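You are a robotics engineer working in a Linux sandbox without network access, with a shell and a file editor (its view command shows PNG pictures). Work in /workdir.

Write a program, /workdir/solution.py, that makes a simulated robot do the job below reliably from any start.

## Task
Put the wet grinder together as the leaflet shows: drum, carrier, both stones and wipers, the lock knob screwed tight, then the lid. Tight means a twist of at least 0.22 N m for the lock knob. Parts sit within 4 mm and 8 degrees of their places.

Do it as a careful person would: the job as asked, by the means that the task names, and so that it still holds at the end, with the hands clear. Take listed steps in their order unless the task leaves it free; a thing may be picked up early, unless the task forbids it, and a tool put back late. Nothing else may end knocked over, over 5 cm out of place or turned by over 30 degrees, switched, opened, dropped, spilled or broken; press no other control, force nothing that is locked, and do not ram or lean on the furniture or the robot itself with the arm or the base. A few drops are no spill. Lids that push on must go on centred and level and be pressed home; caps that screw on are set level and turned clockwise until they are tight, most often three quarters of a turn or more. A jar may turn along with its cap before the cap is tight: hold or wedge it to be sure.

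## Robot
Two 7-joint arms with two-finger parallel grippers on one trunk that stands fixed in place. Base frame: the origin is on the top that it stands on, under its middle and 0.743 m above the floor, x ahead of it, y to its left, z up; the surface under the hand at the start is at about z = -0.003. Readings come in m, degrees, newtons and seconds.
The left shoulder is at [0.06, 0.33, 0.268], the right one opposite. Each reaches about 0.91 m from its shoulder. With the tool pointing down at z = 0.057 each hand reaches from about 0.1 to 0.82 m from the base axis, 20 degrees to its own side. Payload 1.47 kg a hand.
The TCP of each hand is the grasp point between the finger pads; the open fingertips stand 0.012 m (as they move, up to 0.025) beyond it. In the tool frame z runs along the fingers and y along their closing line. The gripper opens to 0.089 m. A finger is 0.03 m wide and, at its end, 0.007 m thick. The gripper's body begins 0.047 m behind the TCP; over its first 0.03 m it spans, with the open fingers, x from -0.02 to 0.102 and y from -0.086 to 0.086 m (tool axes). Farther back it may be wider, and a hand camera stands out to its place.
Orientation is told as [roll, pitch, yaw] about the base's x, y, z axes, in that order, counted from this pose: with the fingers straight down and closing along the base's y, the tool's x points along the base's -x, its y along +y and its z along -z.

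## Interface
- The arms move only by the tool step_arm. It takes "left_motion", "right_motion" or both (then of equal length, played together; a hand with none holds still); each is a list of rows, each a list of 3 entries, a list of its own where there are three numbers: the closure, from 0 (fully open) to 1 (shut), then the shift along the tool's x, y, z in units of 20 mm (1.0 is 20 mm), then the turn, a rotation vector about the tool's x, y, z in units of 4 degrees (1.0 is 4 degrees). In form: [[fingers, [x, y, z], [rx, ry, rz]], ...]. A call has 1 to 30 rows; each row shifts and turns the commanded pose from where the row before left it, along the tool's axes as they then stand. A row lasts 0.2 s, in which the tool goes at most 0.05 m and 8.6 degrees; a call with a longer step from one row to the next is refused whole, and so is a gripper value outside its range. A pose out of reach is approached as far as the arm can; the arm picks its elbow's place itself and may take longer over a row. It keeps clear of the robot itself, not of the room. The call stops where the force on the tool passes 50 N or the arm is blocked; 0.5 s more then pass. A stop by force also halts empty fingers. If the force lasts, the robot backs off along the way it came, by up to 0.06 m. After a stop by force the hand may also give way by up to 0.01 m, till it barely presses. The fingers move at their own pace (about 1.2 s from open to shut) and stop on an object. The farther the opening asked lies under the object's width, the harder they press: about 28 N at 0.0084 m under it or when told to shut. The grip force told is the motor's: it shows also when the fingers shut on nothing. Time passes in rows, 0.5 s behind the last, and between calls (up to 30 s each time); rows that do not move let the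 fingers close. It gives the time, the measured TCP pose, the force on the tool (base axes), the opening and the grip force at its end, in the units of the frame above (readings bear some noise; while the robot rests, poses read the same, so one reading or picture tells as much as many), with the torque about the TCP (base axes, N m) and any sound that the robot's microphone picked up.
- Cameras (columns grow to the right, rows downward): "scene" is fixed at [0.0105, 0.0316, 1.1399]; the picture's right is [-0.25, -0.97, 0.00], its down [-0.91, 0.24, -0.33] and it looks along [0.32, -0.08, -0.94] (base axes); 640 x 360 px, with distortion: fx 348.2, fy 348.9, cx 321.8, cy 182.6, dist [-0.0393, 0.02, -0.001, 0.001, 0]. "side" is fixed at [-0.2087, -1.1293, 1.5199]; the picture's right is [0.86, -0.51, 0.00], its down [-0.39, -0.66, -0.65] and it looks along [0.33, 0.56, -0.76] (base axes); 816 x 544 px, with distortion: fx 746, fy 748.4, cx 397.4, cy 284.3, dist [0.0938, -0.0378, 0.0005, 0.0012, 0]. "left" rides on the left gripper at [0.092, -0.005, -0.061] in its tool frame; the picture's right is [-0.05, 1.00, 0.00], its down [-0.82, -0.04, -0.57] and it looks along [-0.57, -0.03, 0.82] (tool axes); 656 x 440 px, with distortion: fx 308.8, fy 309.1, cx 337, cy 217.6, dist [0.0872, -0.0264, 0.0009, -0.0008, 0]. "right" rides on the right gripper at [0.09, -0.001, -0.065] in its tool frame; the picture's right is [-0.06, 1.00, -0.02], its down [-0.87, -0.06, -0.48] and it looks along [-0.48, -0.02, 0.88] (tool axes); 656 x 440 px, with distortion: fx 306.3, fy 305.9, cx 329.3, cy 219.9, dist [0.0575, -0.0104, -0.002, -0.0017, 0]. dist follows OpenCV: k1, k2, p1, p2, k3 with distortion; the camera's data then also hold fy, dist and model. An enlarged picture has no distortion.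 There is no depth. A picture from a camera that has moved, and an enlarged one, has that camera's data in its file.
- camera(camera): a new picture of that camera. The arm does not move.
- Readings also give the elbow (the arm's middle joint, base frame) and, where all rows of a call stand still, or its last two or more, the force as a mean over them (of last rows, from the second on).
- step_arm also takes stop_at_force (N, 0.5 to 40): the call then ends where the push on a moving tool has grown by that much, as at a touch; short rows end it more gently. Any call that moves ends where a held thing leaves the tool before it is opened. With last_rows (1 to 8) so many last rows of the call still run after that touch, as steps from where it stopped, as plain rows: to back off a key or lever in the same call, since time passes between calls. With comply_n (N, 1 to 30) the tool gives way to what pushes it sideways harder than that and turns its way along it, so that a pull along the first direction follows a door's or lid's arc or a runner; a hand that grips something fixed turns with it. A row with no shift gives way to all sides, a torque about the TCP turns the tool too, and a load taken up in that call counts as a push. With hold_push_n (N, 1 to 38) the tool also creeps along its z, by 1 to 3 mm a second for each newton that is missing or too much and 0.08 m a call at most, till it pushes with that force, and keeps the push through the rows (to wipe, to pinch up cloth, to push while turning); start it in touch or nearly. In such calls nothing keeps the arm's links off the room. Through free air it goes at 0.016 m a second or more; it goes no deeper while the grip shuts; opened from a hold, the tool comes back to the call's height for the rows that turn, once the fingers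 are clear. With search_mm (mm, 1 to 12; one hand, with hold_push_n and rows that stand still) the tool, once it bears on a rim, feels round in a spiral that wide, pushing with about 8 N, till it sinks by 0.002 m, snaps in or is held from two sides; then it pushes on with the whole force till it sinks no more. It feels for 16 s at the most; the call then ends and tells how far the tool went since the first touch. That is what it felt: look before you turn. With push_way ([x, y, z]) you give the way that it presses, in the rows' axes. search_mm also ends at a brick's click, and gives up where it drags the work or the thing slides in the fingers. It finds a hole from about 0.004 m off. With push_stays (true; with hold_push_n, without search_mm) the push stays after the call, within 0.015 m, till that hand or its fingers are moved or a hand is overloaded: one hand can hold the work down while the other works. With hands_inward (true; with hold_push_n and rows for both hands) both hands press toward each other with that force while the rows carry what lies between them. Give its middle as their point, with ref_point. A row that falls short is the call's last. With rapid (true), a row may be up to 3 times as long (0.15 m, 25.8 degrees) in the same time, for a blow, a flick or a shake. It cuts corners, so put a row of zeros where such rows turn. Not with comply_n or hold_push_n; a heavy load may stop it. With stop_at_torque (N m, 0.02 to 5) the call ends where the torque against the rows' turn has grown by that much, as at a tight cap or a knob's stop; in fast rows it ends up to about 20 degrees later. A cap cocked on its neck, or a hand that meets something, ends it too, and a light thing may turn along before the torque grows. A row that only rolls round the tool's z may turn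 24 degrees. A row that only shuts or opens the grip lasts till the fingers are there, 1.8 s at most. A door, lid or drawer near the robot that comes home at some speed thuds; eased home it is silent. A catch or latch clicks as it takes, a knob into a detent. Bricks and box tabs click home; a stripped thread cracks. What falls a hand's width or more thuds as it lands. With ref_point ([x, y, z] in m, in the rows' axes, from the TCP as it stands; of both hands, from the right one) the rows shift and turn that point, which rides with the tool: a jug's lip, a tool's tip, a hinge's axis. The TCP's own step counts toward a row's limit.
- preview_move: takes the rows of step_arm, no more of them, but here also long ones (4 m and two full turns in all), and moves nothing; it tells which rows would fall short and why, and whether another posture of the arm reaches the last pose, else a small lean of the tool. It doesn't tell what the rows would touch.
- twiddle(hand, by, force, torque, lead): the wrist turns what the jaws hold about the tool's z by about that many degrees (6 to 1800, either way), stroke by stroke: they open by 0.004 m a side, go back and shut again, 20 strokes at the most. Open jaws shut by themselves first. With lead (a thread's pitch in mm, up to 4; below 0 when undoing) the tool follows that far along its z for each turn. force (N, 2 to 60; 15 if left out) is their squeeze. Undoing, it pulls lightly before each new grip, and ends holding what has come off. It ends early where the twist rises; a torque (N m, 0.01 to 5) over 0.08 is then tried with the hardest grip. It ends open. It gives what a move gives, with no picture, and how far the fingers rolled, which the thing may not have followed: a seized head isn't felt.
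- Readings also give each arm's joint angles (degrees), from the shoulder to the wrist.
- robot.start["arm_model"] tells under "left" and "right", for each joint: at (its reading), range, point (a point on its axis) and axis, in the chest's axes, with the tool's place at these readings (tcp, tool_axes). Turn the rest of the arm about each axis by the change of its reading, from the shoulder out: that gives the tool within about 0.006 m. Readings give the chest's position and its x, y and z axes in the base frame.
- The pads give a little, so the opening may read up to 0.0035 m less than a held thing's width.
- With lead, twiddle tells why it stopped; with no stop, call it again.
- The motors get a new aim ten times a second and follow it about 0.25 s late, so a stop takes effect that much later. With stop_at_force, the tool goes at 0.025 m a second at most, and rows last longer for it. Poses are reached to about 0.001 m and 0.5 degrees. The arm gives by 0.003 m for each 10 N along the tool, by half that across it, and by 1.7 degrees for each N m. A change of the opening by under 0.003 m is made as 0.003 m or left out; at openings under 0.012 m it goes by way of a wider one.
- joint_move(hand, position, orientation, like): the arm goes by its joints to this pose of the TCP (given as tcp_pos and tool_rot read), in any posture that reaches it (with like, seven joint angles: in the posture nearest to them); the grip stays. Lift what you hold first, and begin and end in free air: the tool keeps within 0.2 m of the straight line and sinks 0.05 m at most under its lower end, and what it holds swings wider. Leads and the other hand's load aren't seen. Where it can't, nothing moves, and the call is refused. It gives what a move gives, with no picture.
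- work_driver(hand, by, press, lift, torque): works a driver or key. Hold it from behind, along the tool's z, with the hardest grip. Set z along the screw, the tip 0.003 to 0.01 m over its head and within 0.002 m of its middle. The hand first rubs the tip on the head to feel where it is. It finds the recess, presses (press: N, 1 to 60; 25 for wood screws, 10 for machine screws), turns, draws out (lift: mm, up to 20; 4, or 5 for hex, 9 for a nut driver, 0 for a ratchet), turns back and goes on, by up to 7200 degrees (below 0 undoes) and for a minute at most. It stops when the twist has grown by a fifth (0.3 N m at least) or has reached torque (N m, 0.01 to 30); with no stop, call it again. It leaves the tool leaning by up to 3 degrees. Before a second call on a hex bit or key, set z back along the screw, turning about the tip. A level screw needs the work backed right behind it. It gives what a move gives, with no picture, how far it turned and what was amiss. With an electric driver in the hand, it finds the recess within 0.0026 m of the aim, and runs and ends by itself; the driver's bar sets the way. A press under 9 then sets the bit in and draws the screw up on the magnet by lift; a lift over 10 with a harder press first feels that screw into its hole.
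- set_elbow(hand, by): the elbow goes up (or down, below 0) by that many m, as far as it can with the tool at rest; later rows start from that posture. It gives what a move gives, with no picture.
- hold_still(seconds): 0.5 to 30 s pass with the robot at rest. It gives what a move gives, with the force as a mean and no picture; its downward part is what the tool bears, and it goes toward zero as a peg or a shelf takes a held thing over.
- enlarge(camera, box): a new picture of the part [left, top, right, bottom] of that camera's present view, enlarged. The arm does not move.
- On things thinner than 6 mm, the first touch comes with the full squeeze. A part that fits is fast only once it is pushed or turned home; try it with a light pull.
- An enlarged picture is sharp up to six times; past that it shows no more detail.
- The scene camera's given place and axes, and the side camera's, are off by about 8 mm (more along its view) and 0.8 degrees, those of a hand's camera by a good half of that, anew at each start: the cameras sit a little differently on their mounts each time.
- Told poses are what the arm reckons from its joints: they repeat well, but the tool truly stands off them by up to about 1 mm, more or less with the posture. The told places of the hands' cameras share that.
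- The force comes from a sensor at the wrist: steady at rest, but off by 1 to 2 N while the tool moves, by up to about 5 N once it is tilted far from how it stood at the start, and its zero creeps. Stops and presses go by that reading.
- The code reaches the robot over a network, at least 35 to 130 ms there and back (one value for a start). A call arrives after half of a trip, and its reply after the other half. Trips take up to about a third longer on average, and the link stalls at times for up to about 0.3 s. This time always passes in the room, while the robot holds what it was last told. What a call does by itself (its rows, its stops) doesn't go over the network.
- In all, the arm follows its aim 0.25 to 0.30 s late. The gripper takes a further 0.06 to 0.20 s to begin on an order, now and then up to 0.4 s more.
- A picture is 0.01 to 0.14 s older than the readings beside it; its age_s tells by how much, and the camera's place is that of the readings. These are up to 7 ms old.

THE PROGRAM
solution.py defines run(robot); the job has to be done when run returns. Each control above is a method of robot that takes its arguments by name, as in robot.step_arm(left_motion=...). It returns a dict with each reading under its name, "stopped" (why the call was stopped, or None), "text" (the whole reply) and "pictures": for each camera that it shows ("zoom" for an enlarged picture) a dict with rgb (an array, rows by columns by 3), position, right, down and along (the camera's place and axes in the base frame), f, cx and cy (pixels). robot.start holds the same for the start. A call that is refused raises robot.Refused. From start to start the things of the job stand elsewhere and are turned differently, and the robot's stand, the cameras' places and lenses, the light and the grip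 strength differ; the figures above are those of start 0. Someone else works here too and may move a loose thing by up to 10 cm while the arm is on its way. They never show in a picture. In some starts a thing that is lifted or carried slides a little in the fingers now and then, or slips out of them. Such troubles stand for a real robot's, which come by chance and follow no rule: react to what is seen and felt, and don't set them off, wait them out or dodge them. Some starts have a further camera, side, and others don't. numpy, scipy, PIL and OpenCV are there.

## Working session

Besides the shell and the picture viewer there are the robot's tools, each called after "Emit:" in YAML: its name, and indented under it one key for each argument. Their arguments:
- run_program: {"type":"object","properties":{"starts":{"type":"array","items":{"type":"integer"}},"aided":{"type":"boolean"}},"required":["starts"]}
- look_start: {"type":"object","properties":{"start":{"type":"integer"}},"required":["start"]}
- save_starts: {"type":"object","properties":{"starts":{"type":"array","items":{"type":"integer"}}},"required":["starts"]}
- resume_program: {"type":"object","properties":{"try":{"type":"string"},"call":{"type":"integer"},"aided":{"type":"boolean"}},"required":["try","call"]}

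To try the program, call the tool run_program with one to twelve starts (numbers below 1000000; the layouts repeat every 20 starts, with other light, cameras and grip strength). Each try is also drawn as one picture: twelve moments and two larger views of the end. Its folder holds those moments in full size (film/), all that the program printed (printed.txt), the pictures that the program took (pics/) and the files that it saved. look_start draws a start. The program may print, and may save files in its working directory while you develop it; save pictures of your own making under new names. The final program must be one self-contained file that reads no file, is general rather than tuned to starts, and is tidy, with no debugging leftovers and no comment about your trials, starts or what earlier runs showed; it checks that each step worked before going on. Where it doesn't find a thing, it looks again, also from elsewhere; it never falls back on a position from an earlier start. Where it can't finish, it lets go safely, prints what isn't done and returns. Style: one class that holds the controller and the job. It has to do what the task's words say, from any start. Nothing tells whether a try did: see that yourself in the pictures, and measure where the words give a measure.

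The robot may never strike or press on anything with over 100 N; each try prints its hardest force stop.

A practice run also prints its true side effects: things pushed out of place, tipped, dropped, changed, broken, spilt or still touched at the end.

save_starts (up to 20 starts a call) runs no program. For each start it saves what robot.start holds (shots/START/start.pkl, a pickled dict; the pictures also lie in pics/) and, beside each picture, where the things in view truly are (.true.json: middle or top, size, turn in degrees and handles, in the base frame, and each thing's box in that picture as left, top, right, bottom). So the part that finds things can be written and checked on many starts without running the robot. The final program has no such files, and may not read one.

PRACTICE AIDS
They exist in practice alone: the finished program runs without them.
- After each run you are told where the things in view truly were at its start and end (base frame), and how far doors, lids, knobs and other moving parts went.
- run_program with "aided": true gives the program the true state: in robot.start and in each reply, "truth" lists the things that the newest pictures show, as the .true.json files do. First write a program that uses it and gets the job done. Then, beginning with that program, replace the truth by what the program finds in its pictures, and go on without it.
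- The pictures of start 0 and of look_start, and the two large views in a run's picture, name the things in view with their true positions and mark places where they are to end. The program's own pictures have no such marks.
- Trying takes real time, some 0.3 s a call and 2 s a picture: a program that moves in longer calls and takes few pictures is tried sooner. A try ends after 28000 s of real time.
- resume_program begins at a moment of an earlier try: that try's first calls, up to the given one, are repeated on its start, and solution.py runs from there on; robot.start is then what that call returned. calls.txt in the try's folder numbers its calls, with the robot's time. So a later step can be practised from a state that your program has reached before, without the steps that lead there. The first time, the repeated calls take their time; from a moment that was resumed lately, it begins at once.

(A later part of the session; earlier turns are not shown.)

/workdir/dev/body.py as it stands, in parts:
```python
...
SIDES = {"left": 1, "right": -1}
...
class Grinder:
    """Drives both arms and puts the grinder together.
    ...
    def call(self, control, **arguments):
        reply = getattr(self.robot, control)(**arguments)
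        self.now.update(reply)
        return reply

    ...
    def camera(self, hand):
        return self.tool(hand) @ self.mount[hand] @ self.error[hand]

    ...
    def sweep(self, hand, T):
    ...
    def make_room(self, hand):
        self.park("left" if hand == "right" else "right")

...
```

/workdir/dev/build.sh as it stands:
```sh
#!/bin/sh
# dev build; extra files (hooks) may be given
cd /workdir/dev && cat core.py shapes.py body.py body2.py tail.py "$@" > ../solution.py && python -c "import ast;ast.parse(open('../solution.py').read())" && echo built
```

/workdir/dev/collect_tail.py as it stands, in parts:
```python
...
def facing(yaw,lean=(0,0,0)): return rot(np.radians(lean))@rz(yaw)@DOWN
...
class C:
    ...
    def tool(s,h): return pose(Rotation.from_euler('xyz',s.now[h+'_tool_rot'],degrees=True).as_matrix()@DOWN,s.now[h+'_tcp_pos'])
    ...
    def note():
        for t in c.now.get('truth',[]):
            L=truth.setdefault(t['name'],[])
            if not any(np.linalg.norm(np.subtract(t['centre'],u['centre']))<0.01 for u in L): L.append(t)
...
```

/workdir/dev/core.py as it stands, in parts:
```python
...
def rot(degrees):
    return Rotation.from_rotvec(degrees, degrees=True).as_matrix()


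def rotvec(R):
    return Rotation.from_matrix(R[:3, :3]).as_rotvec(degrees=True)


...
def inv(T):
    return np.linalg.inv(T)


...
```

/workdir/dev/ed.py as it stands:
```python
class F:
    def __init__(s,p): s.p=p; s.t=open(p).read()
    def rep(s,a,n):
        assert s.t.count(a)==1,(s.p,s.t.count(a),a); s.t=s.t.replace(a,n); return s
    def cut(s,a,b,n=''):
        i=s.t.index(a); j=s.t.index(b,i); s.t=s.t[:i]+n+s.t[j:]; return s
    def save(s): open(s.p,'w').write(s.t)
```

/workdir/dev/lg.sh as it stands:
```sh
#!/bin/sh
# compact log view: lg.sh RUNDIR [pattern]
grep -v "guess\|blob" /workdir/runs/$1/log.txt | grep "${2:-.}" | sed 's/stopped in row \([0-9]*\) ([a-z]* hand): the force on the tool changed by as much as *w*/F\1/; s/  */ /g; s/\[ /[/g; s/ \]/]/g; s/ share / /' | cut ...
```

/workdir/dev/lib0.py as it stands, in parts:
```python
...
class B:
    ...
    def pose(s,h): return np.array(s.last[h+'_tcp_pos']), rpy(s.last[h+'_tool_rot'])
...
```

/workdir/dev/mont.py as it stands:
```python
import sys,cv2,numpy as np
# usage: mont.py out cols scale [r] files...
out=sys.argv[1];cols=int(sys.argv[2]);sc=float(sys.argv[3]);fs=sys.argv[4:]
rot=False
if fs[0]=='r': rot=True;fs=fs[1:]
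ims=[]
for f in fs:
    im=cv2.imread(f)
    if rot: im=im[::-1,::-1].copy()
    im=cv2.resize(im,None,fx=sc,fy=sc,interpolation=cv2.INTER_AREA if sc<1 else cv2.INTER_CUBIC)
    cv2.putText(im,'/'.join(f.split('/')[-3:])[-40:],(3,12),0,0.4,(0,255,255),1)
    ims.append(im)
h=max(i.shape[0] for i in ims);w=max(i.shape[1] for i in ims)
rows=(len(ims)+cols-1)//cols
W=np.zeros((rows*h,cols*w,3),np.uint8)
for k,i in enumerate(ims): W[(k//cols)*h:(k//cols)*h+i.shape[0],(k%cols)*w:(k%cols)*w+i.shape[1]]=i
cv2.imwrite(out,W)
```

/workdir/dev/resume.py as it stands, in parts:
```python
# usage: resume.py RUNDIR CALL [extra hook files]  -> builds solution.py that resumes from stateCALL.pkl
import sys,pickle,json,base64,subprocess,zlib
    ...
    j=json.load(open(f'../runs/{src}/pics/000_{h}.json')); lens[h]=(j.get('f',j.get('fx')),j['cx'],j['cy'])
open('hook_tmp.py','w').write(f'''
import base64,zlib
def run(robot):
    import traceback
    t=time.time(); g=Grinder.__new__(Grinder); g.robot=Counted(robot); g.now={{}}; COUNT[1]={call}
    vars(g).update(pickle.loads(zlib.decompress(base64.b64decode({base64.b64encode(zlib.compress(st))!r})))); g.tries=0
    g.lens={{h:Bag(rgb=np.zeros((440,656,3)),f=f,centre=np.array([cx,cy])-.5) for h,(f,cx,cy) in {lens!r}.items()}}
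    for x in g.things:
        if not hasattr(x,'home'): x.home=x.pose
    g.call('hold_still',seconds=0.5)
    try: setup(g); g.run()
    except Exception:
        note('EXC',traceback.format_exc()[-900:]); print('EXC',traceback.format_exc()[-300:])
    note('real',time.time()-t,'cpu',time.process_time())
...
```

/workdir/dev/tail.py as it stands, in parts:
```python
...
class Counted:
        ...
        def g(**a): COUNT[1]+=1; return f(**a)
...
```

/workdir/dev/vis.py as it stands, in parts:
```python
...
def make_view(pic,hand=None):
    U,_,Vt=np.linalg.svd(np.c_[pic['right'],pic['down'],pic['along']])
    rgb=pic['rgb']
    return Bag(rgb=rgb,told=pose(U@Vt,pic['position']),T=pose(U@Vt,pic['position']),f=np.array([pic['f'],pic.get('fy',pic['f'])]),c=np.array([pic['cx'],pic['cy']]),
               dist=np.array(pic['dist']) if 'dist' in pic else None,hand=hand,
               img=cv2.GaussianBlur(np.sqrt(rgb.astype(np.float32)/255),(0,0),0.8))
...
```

Emit:
run_program:
  starts: [106,111,112,117,118,119,107,108,113,110,114,115]

```text
start 106: the program ran to its end; ended at 1010 s after 424 calls; force stops 0; side effects: none; picture: runs/014_start106/film.png
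truly, at the start (base frame, m): wet grinder base middle [0.405, 0.02, 0.084], turned -99.0 degrees; grinder drum middle [0.515, 0.226, 0.048], turned -100.0 degrees; roller carrier middle [0.253, -0.214, 0.035], turned -98.0 degrees; roller stone middle [0.303, 0.275, 0.028], turned 171.0 degrees; roller stone middle [0.29, 0.194, 0.028], turned 171.0 degrees; batter wiper middle [0.321, 0.391, 0.047], turned 81.0 degrees; batter wiper middle [0.313, 0.342, 0.047], turned 81.0 degrees; grinder lid middle [0.359, -0.442, 0.017], turned -99.0 degrees; lock knob middle [0.186, -0.34, 0.005], turned -85.0 degrees; roller holder middle [0.304, 0.287, 0.012], turned -99.0 degrees; wet grinder leaflet middle [0.639, -0.478, 0.127], turned -104.0 degrees
truly, at the end (base frame, m): wet grinder base middle [0.405, 0.02, 0.084], turned -99.0 degrees; grinder drum middle [0.347, 0.028, 0.121], turned -62.0 degrees; roller carrier middle [0.347, 0.028, 0.122], turned -99.0 degrees; roller stone middle [0.355, 0.074, 0.102], turned 81.0 degrees; roller stone middle [0.341, -0.018, 0.102], turned 81.0 degrees; batter wiper middle [0.289, 0.037, 0.124], turned 81.0 degrees; batter wiper middle [0.405, 0.019, 0.124], turned 81.0 degrees; grinder lid middle [0.347, 0.03, 0.192], turned 10.0 degrees; lock knob middle [0.347, 0.029, 0.174], turned 160.0 degrees
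The grinder is assembled.

start 111: the program ran to its end; ended at 1228 s after 524 calls; force stops 0; side effects: none; picture: runs/014_start111/film.png
truly, at the start (base frame, m): wet grinder base middle [0.43, 0.012, 0.095], turned -90.0 degrees; grinder drum middle [0.539, 0.278, 0.056], turned -90.0 degrees; roller carrier middle [0.269, -0.214, 0.042], turned -91.0 degrees; roller stone middle [0.383, 0.288, 0.036], turned 179.0 degrees; roller stone middle [0.382, 0.2, 0.036], turned 179.0 degrees; batter wiper middle [0.4, 0.396, 0.056], turned 73.0 degrees; batter wiper middle [0.385, 0.36, 0.056], turned 89.0 degrees; grinder lid middle [0.425, -0.358, 0.024], turned -93.0 degrees; lock knob middle [0.185, -0.332, 0.011], turned -89.0 degrees; roller holder middle [0.384, 0.3, 0.019], turned -91.0 degrees
truly, at the end (base frame, m): wet grinder base middle [0.43, 0.012, 0.095], turned -90.0 degrees; grinder drum middle [0.369, 0.011, 0.134], turned 151.0 degrees; roller carrier middle [0.368, 0.013, 0.135], turned -90.0 degrees; roller stone middle [0.367, -0.034, 0.114], turned 90.0 degrees; roller stone middle [0.367, 0.064, 0.114], turned 90.0 degrees; batter wiper middle [0.432, 0.013, 0.138], turned 91.0 degrees; batter wiper middle [0.306, 0.012, 0.138], turned 90.0 degrees; grinder lid middle [0.369, 0.012, 0.21], turned -65.0 degrees; lock knob middle [0.368, 0.012, 0.191], turned 56.0 degrees
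The grinder is assembled.

start 112: the program ran to its end; ended at 1685 s after 699 calls; force stops 0; side effects: none; picture: runs/014_start112/film.png
truly, at the start (base frame, m): wet grinder base middle [0.364, -0.136, 0.094], turned -80.0 degrees; grinder drum middle [0.391, 0.154, 0.052], turned -93.0 degrees; roller carrier middle [0.252, -0.433, 0.037], turned -84.0 degrees; roller stone middle [0.097, 0.085, 0.031], turned -179.0 degrees; roller stone middle [0.112, -0.008, 0.031], turned 6.0 degrees; batter wiper middle [0.099, 0.232, 0.052], turned 100.0 degrees; batter wiper middle [0.099, 0.162, 0.052], turned 94.0 degrees; grinder lid middle [0.464, -0.475, 0.017], turned -76.0 degrees; lock knob middle [0.326, -0.574, 0.003], turned -85.0 degrees; wet grinder leaflet middle [0.704, -0.435, 0.124], turned -83.0 degrees
truly, at the end (base frame, m): wet grinder base middle [0.364, -0.136, 0.094], turned -80.0 degrees; grinder drum middle [0.299, -0.147, 0.136], turned -118.0 degrees; roller carrier middle [0.3, -0.147, 0.137], turned -80.0 degrees; roller stone middle [0.309, -0.198, 0.114], turned -80.0 degrees; roller stone middle [0.291, -0.096, 0.114], turned 99.0 degrees; batter wiper middle [0.366, -0.135, 0.14], turned -80.0 degrees; batter wiper middle [0.234, -0.159, 0.14], turned 101.0 degrees; grinder lid middle [0.3, -0.145, 0.217], turned 81.0 degrees; lock knob middle [0.299, -0.147, 0.196], turned -149.0 degrees
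Trying again: the knob did not go home
Trying again: the knob cannot be taken where it lies
Trying again: the lid cannot be taken where it lies
Trying again: the lid cannot be taken where it lies
Trying again: the lid cannot be taken where it lies
Trying again: the lid cannot be taken where it lies
The grinder is assembled.

start 117: the program ran to its end; ended at 1468 s after 642 calls; force stops 1, the hardest at 50 N; side effects: none; picture: runs/014_start117/film.png
truly, at the start (base frame, m): wet grinder base middle [0.466, 0.095, 0.092], turned -114.0 degrees; grinder drum middle [0.566, 0.344, 0.052], turned -109.0 degrees; roller carrier middle [0.191, -0.121, 0.038], turned -101.0 degrees; roller stone middle [0.361, 0.431, 0.031], turned 165.0 degrees; roller stone middle [0.338, 0.344, 0.031], turned 165.0 degrees; batter wiper middle [0.394, 0.554, 0.052], turned 75.0 degrees; batter wiper middle [0.385, 0.519, 0.052], turned 69.0 degrees; grinder lid middle [0.419, -0.206, 0.019], turned -108.0 degrees; lock knob middle [0.129, -0.231, 0.006], turned -97.0 degrees; roller holder middle [0.364, 0.443, 0.014], turned -105.0 degrees
truly, at the end (base frame, m): wet grinder base middle [0.466, 0.095, 0.092], turned -114.0 degrees; grinder drum middle [0.41, 0.12, 0.132], turned -76.0 degrees; roller carrier middle [0.409, 0.121, 0.133], turned 66.0 degrees; roller stone middle [0.429, 0.166, 0.111], turned -114.0 degrees; roller stone middle [0.389, 0.076, 0.111], turned 66.0 degrees; batter wiper middle [0.468, 0.094, 0.136], turned 66.0 degrees; batter wiper middle [0.351, 0.147, 0.136], turned 66.0 degrees; grinder lid middle [0.411, 0.12, 0.21], turned -130.0 degrees; lock knob middle [0.409, 0.121, 0.19], turned 23.0 degrees;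 roller holder middle [0.364, 0.443, 0.014], turned -105.0 degrees
Trying again: the lid cannot be taken where it lies
Trying again: the lid cannot be taken where it lies
Trying again: the lid cannot be taken where it lies
The grinder is assembled.

start 118: the program ran to its end; ended at 553 s after 236 calls; force stops 0; side effects: none; picture: runs/014_start118/film.png
truly, at the start (base frame, m): wet grinder base middle [0.345, 0.106, 0.091], turned -105.0 degrees; grinder drum middle [0.517, 0.29, 0.052], turned -98.0 degrees; roller carrier middle [0.22, -0.13, 0.037], turned -111.0 degrees; roller stone middle [0.299, 0.424, 0.03], turned 172.0 degrees; roller stone middle [0.287, 0.335, 0.031], turned -12.0 degrees; batter wiper middle [0.316, 0.551, 0.051], turned 82.0 degrees; batter wiper middle [0.307, 0.512, 0.051], turned 82.0 degrees; grinder lid middle [0.384, -0.268, 0.018], turned -114.0 degrees; lock knob middle [0.098, -0.209, 0.005], turned -142.0 degrees; wet grinder leaflet middle [0.605, -0.296, 0.122], turned -105.0 degrees; roller holder middle [0.301, 0.437, 0.013], turned -98.0 degrees
truly, at the end (base frame, m): wet grinder base middle [0.345, 0.106, 0.091], turned -105.0 degrees; grinder drum middle [0.517, 0.29, 0.052], turned -98.0 degrees; roller carrier middle [0.22, -0.13, 0.037], turned -111.0 degrees; roller stone middle [0.299, 0.424, 0.03], turned 172.0 degrees; roller stone middle [0.287, 0.335, 0.031], turned -12.0 degrees; batter wiper middle [0.316, 0.551, 0.051], turned 82.0 degrees; batter wiper middle [0.307, 0.512, 0.051], turned 82.0 degrees; grinder lid middle [0.384, -0.268, 0.018], turned -114.0 degrees; lock knob middle [0.098, -0.209, 0.005], turned -142.0 degrees; roller holder middle [0.301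, 0.437, 0.013], turned -98.0 degrees
Giving up: not found: lid
Not fitted: drum, carrier, stone, stone, wiper, wiper, knob, lid

start 119: the program ran to its end; ended at 887 s after 371 calls; force stops 0; side effects: none; picture: runs/014_start119/film.png
truly, at the start (base frame, m): wet grinder base middle [0.417, -0.237, 0.088], turned -88.0 degrees; grinder drum middle [0.445, -0.013, 0.052], turned -83.0 degrees; roller carrier middle [0.182, -0.492, 0.039], turned -117.0 degrees; roller stone middle [0.141, -0.081, 0.033], turned -21.0 degrees; roller stone middle [0.11, -0.157, 0.033], turned 158.0 degrees; batter wiper middle [0.184, 0.026, 0.052], turned 68.0 degrees; batter wiper middle [0.166, -0.019, 0.052], turned -114.0 degrees; grinder lid middle [0.401, -0.609, 0.022], turned -125.0 degrees; lock knob middle [0.217, -0.598, 0.01], turned -116.0 degrees; wet grinder leaflet middle [0.665, -0.676, 0.137], turned -95.0 degrees; roller holder middle [0.145, -0.071, 0.017], turned -112.0 degrees
truly, at the end (base frame, m): wet grinder base middle [0.417, -0.237, 0.088], turned -88.0 degrees; grinder drum middle [0.361, -0.239, 0.125], turned -22.0 degrees; roller carrier middle [0.361, -0.239, 0.125], turned -87.0 degrees; roller stone middle [0.362, -0.284, 0.106], turned 93.0 degrees; roller stone middle [0.358, -0.197, 0.105], turned 93.0 degrees; batter wiper middle [0.302, -0.242, 0.128], turned -87.0 degrees; batter wiper middle [0.419, -0.236, 0.128], turned 93.0 degrees; grinder lid middle [0.362, -0.238, 0.195], turned -126.0 degrees; lock knob middle [0.36, -0.239, 0.177], turned 109.0 degrees
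The grinder is assembled.

start 107: the program ran to its end; ended at 543 s after 223 calls; force stops 0; side effects: none; picture: runs/014_start107/film.png
truly, at the start (base frame, m): wet grinder base middle [0.424, -0.251, 0.093], turned -92.0 degrees; grinder drum middle [0.425, 0.011, 0.052], turned -101.0 degrees; roller carrier middle [0.39, -0.489, 0.038], turned -61.0 degrees; roller stone middle [0.178, 0.037, 0.031], turned -169.0 degrees; roller stone middle [0.195, -0.053, 0.032], turned -172.0 degrees; batter wiper middle [0.141, 0.14, 0.052], turned 103.0 degrees; batter wiper middle [0.164, 0.11, 0.052], turned -82.0 degrees; grinder lid middle [0.582, -0.545, 0.019], turned -82.0 degrees; lock knob middle [0.386, -0.665, 0.005], turned -73.0 degrees; roller holder middle [0.176, 0.049, 0.013], turned -79.0 degrees
truly, at the end (base frame, m): wet grinder base middle [0.424, -0.251, 0.093], turned -92.0 degrees; grinder drum middle [0.425, 0.011, 0.052], turned -101.0 degrees; roller carrier middle [0.39, -0.489, 0.038], turned -61.0 degrees; roller stone middle [0.178, 0.037, 0.031], turned -169.0 degrees; roller stone middle [0.195, -0.053, 0.032], turned -172.0 degrees; batter wiper middle [0.141, 0.14, 0.052], turned 103.0 degrees; batter wiper middle [0.164, 0.11, 0.052], turned -82.0 degrees; grinder lid middle [0.582, -0.545, 0.019], turned -82.0 degrees; lock knob middle [0.386, -0.665, 0.005], turned -73.0 degrees
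Giving up: not found: lid
Not fitted: drum, carrier, stone, stone, wiper, wiper, knob, lid

start 108: the program ran to its end; ended at 926 s after 380 calls; force stops 0; side effects: none; picture: runs/014_start108/film.png
truly, at the start (base frame, m): wet grinder base middle [0.497, -0.218, 0.088], turned -72.0 degrees; grinder drum middle [0.492, 0.061, 0.049], turned -74.0 degrees; roller carrier middle [0.374, -0.542, 0.035], turned -74.0 degrees; roller stone middle [0.21, 0.031, 0.028], turned -166.0 degrees; roller stone middle [0.231, -0.055, 0.028], turned -166.0 degrees; batter wiper middle [0.161, 0.162, 0.048], turned 100.0 degrees; batter wiper middle [0.167, 0.112, 0.048], turned 120.0 degrees; grinder lid middle [0.588, -0.538, 0.016], turned -66.0 degrees; lock knob middle [0.461, -0.655, 0.003], turned -55.0 degrees; roller holder middle [0.207, 0.043, 0.011], turned -76.0 degrees
truly, at the end (base frame, m): wet grinder base middle [0.495, -0.218, 0.088], turned -71.0 degrees; grinder drum middle [0.437, -0.238, 0.128], turned 101.0 degrees; roller carrier middle [0.436, -0.238, 0.129], turned -72.0 degrees; roller stone middle [0.421, -0.192, 0.107], turned -72.0 degrees; roller stone middle [0.45, -0.282, 0.107], turned 108.0 degrees; batter wiper middle [0.375, -0.257, 0.132], turned -72.0 degrees; batter wiper middle [0.496, -0.218, 0.132], turned 108.0 degrees; grinder lid middle [0.439, -0.238, 0.205], turned 100.0 degrees; lock knob middle [0.436, -0.238, 0.185], turned -169.0 degrees
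The grinder is assembled.

start 113: the program ran to its end; ended at 526 s after 227 calls; force stops 0; side effects: none; picture: runs/014_start113/film.png
truly, at the start (base frame, m): wet grinder base middle [0.387, -0.196, 0.089], turned -98.0 degrees; grinder drum middle [0.441, 0.078, 0.049], turned -91.0 degrees; roller carrier middle [0.367, -0.452, 0.035], turned -77.0 degrees; roller stone middle [0.24, 0.075, 0.028], turned -159.0 degrees; roller stone middle [0.261, -0.014, 0.028], turned -159.0 degrees; batter wiper middle [0.179, 0.203, 0.049], turned 110.0 degrees; batter wiper middle [0.203, 0.14, 0.049], turned 111.0 degrees; grinder lid middle [0.554, -0.51, 0.016], turned -91.0 degrees; lock knob middle [0.28, -0.601, 0.003], turned -68.0 degrees; roller holder middle [0.225, 0.082, 0.011], turned -69.0 degrees
truly, at the end (base frame, m): wet grinder base middle [0.387, -0.196, 0.089], turned -98.0 degrees; grinder drum middle [0.441, 0.078, 0.049], turned -91.0 degrees; roller carrier middle [0.367, -0.452, 0.035], turned -77.0 degrees; roller stone middle [0.24, 0.075, 0.028], turned -159.0 degrees; roller stone middle [0.261, -0.014, 0.028], turned -159.0 degrees; batter wiper middle [0.179, 0.203, 0.049], turned 110.0 degrees; batter wiper middle [0.203, 0.14, 0.049], turned 111.0 degrees; grinder lid middle [0.554, -0.51, 0.016], turned -91.0 degrees; lock knob middle [0.28, -0.601, 0.003], turned -68.0 degrees
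Giving up: not found: lid
Not fitted: drum, carrier, stone, stone, wiper, wiper, knob, lid

start 110: the program ran to its end; ended at 1070 s after 448 calls; force stops 0; side effects: none; picture: runs/014_start110/film.png
truly, at the start (base frame, m): wet grinder base middle [0.396, -0.164, 0.088], turned -114.0 degrees; grinder drum middle [0.469, 0.164, 0.052], turned -133.0 degrees; roller carrier middle [0.282, -0.417, 0.038], turned -85.0 degrees; roller stone middle [0.172, 0.147, 0.032], turned 172.0 degrees; roller stone middle [0.16, 0.065, 0.032], turned 172.0 degrees; batter wiper middle [0.188, 0.264, 0.051], turned 82.0 degrees; batter wiper middle [0.181, 0.232, 0.051], turned 71.0 degrees; grinder lid middle [0.472, -0.409, 0.021], turned -92.0 degrees; lock knob middle [0.262, -0.584, 0.009], turned -90.0 degrees; wet grinder leaflet middle [0.71, -0.446, 0.132], turned -89.0 degrees
truly, at the end (base frame, m): wet grinder base middle [0.396, -0.164, 0.088], turned -114.0 degrees; grinder drum middle [0.343, -0.141, 0.126], turned -72.0 degrees; roller carrier middle [0.342, -0.142, 0.127], turned -113.0 degrees; roller stone middle [0.323, -0.185, 0.106], turned 67.0 degrees; roller stone middle [0.358, -0.101, 0.106], turned -113.0 degrees; batter wiper middle [0.287, -0.119, 0.129], turned -112.0 degrees; batter wiper middle [0.397, -0.165, 0.129], turned 67.0 degrees; grinder lid middle [0.343, -0.14, 0.197], turned -117.0 degrees; lock knob middle [0.342, -0.141, 0.179], turned 149.0 degrees
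Trying again: the left hand did not arrive: stopped in row 10 (left hand): the held thing left the tool; the commanded pose is now the measured one
Trying again: the lid cannot be taken where it lies
The grinder is assembled.

start 114: the program ran to its end; ended at 854 s after 368 calls; force stops 0; side effects: none; picture: runs/014_start114/film.png
truly, at the start (base frame, m): wet grinder base middle [0.394, 0.084, 0.083], turned -79.0 degrees; grinder drum middle [0.475, 0.372, 0.047], turned -103.0 degrees; roller carrier middle [0.269, -0.183, 0.034], turned -76.0 degrees; roller stone middle [0.294, 0.358, 0.028], turned -166.0 degrees; roller stone middle [0.313, 0.279, 0.028], turned -170.0 degrees; batter wiper middle [0.267, 0.47, 0.046], turned 104.0 degrees; batter wiper middle [0.278, 0.423, 0.046], turned 104.0 degrees; grinder lid middle [0.481, -0.183, 0.016], turned -70.0 degrees; lock knob middle [0.418, -0.35, 0.004], turned -94.0 degrees; roller holder middle [0.291, 0.369, 0.012], turned -76.0 degrees; wet grinder leaflet middle [0.732, -0.19, 0.133], turned -80.0 degrees
truly, at the end (base frame, m): wet grinder base middle [0.394, 0.084, 0.083], turned -79.0 degrees; grinder drum middle [0.337, 0.073, 0.119], turned -116.0 degrees; roller carrier middle [0.338, 0.073, 0.12], turned -79.0 degrees; roller stone middle [0.329, 0.115, 0.1], turned 101.0 degrees; roller stone middle [0.347, 0.027, 0.1], turned 101.0 degrees; batter wiper middle [0.281, 0.062, 0.122], turned 101.0 degrees; batter wiper middle [0.396, 0.084, 0.122], turned 102.0 degrees; grinder lid middle [0.337, 0.074, 0.189], turned -93.0 degrees; lock knob middle [0.337, 0.073, 0.172], turned -110.0 degrees; roller holder middle [0.291, 0.368, 0.012], turned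 -76.0 degrees
The grinder is assembled.

start 115: the program ran to its end; ended at 1003 s after 410 calls; force stops 0; side effects: none; picture: runs/014_start115/film.png
truly, at the start (base frame, m): wet grinder base middle [0.456, -0.056, 0.082], turned -123.0 degrees; grinder drum middle [0.565, 0.253, 0.045], turned -111.0 degrees; roller carrier middle [0.29, -0.277, 0.032], turned -105.0 degrees; roller stone middle [0.363, 0.273, 0.026], turned 172.0 degrees; roller stone middle [0.367, 0.189, 0.026], turned -180.0 degrees; batter wiper middle [0.363, 0.406, 0.045], turned 104.0 degrees; batter wiper middle [0.356, 0.355, 0.045], turned 95.0 degrees; grinder lid middle [0.461, -0.415, 0.014], turned -92.0 degrees; lock knob middle [0.251, -0.392, 0.002], turned -95.0 degrees; roller holder middle [0.363, 0.285, 0.01], turned -93.0 degrees; wet grinder leaflet middle [0.71, -0.42, 0.132], turned -95.0 degrees
truly, at the end (base frame, m): wet grinder base middle [0.456, -0.056, 0.082], turned -123.0 degrees; grinder drum middle [0.407, -0.023, 0.119], turned 94.0 degrees; roller carrier middle [0.407, -0.024, 0.12], turned -122.0 degrees; roller stone middle [0.383, -0.063, 0.1], turned 57.0 degrees; roller stone middle [0.431, 0.014, 0.1], turned 57.0 degrees; batter wiper middle [0.357, 0.007, 0.123], turned 57.0 degrees; batter wiper middle [0.457, -0.056, 0.123], turned 57.0 degrees; grinder lid middle [0.408, -0.023, 0.191], turned -63.0 degrees; lock knob middle [0.407, -0.024, 0.173], turned 134.0 degrees
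Trying again: the lid cannot be taken where it lies
The grinder is assembled.
```

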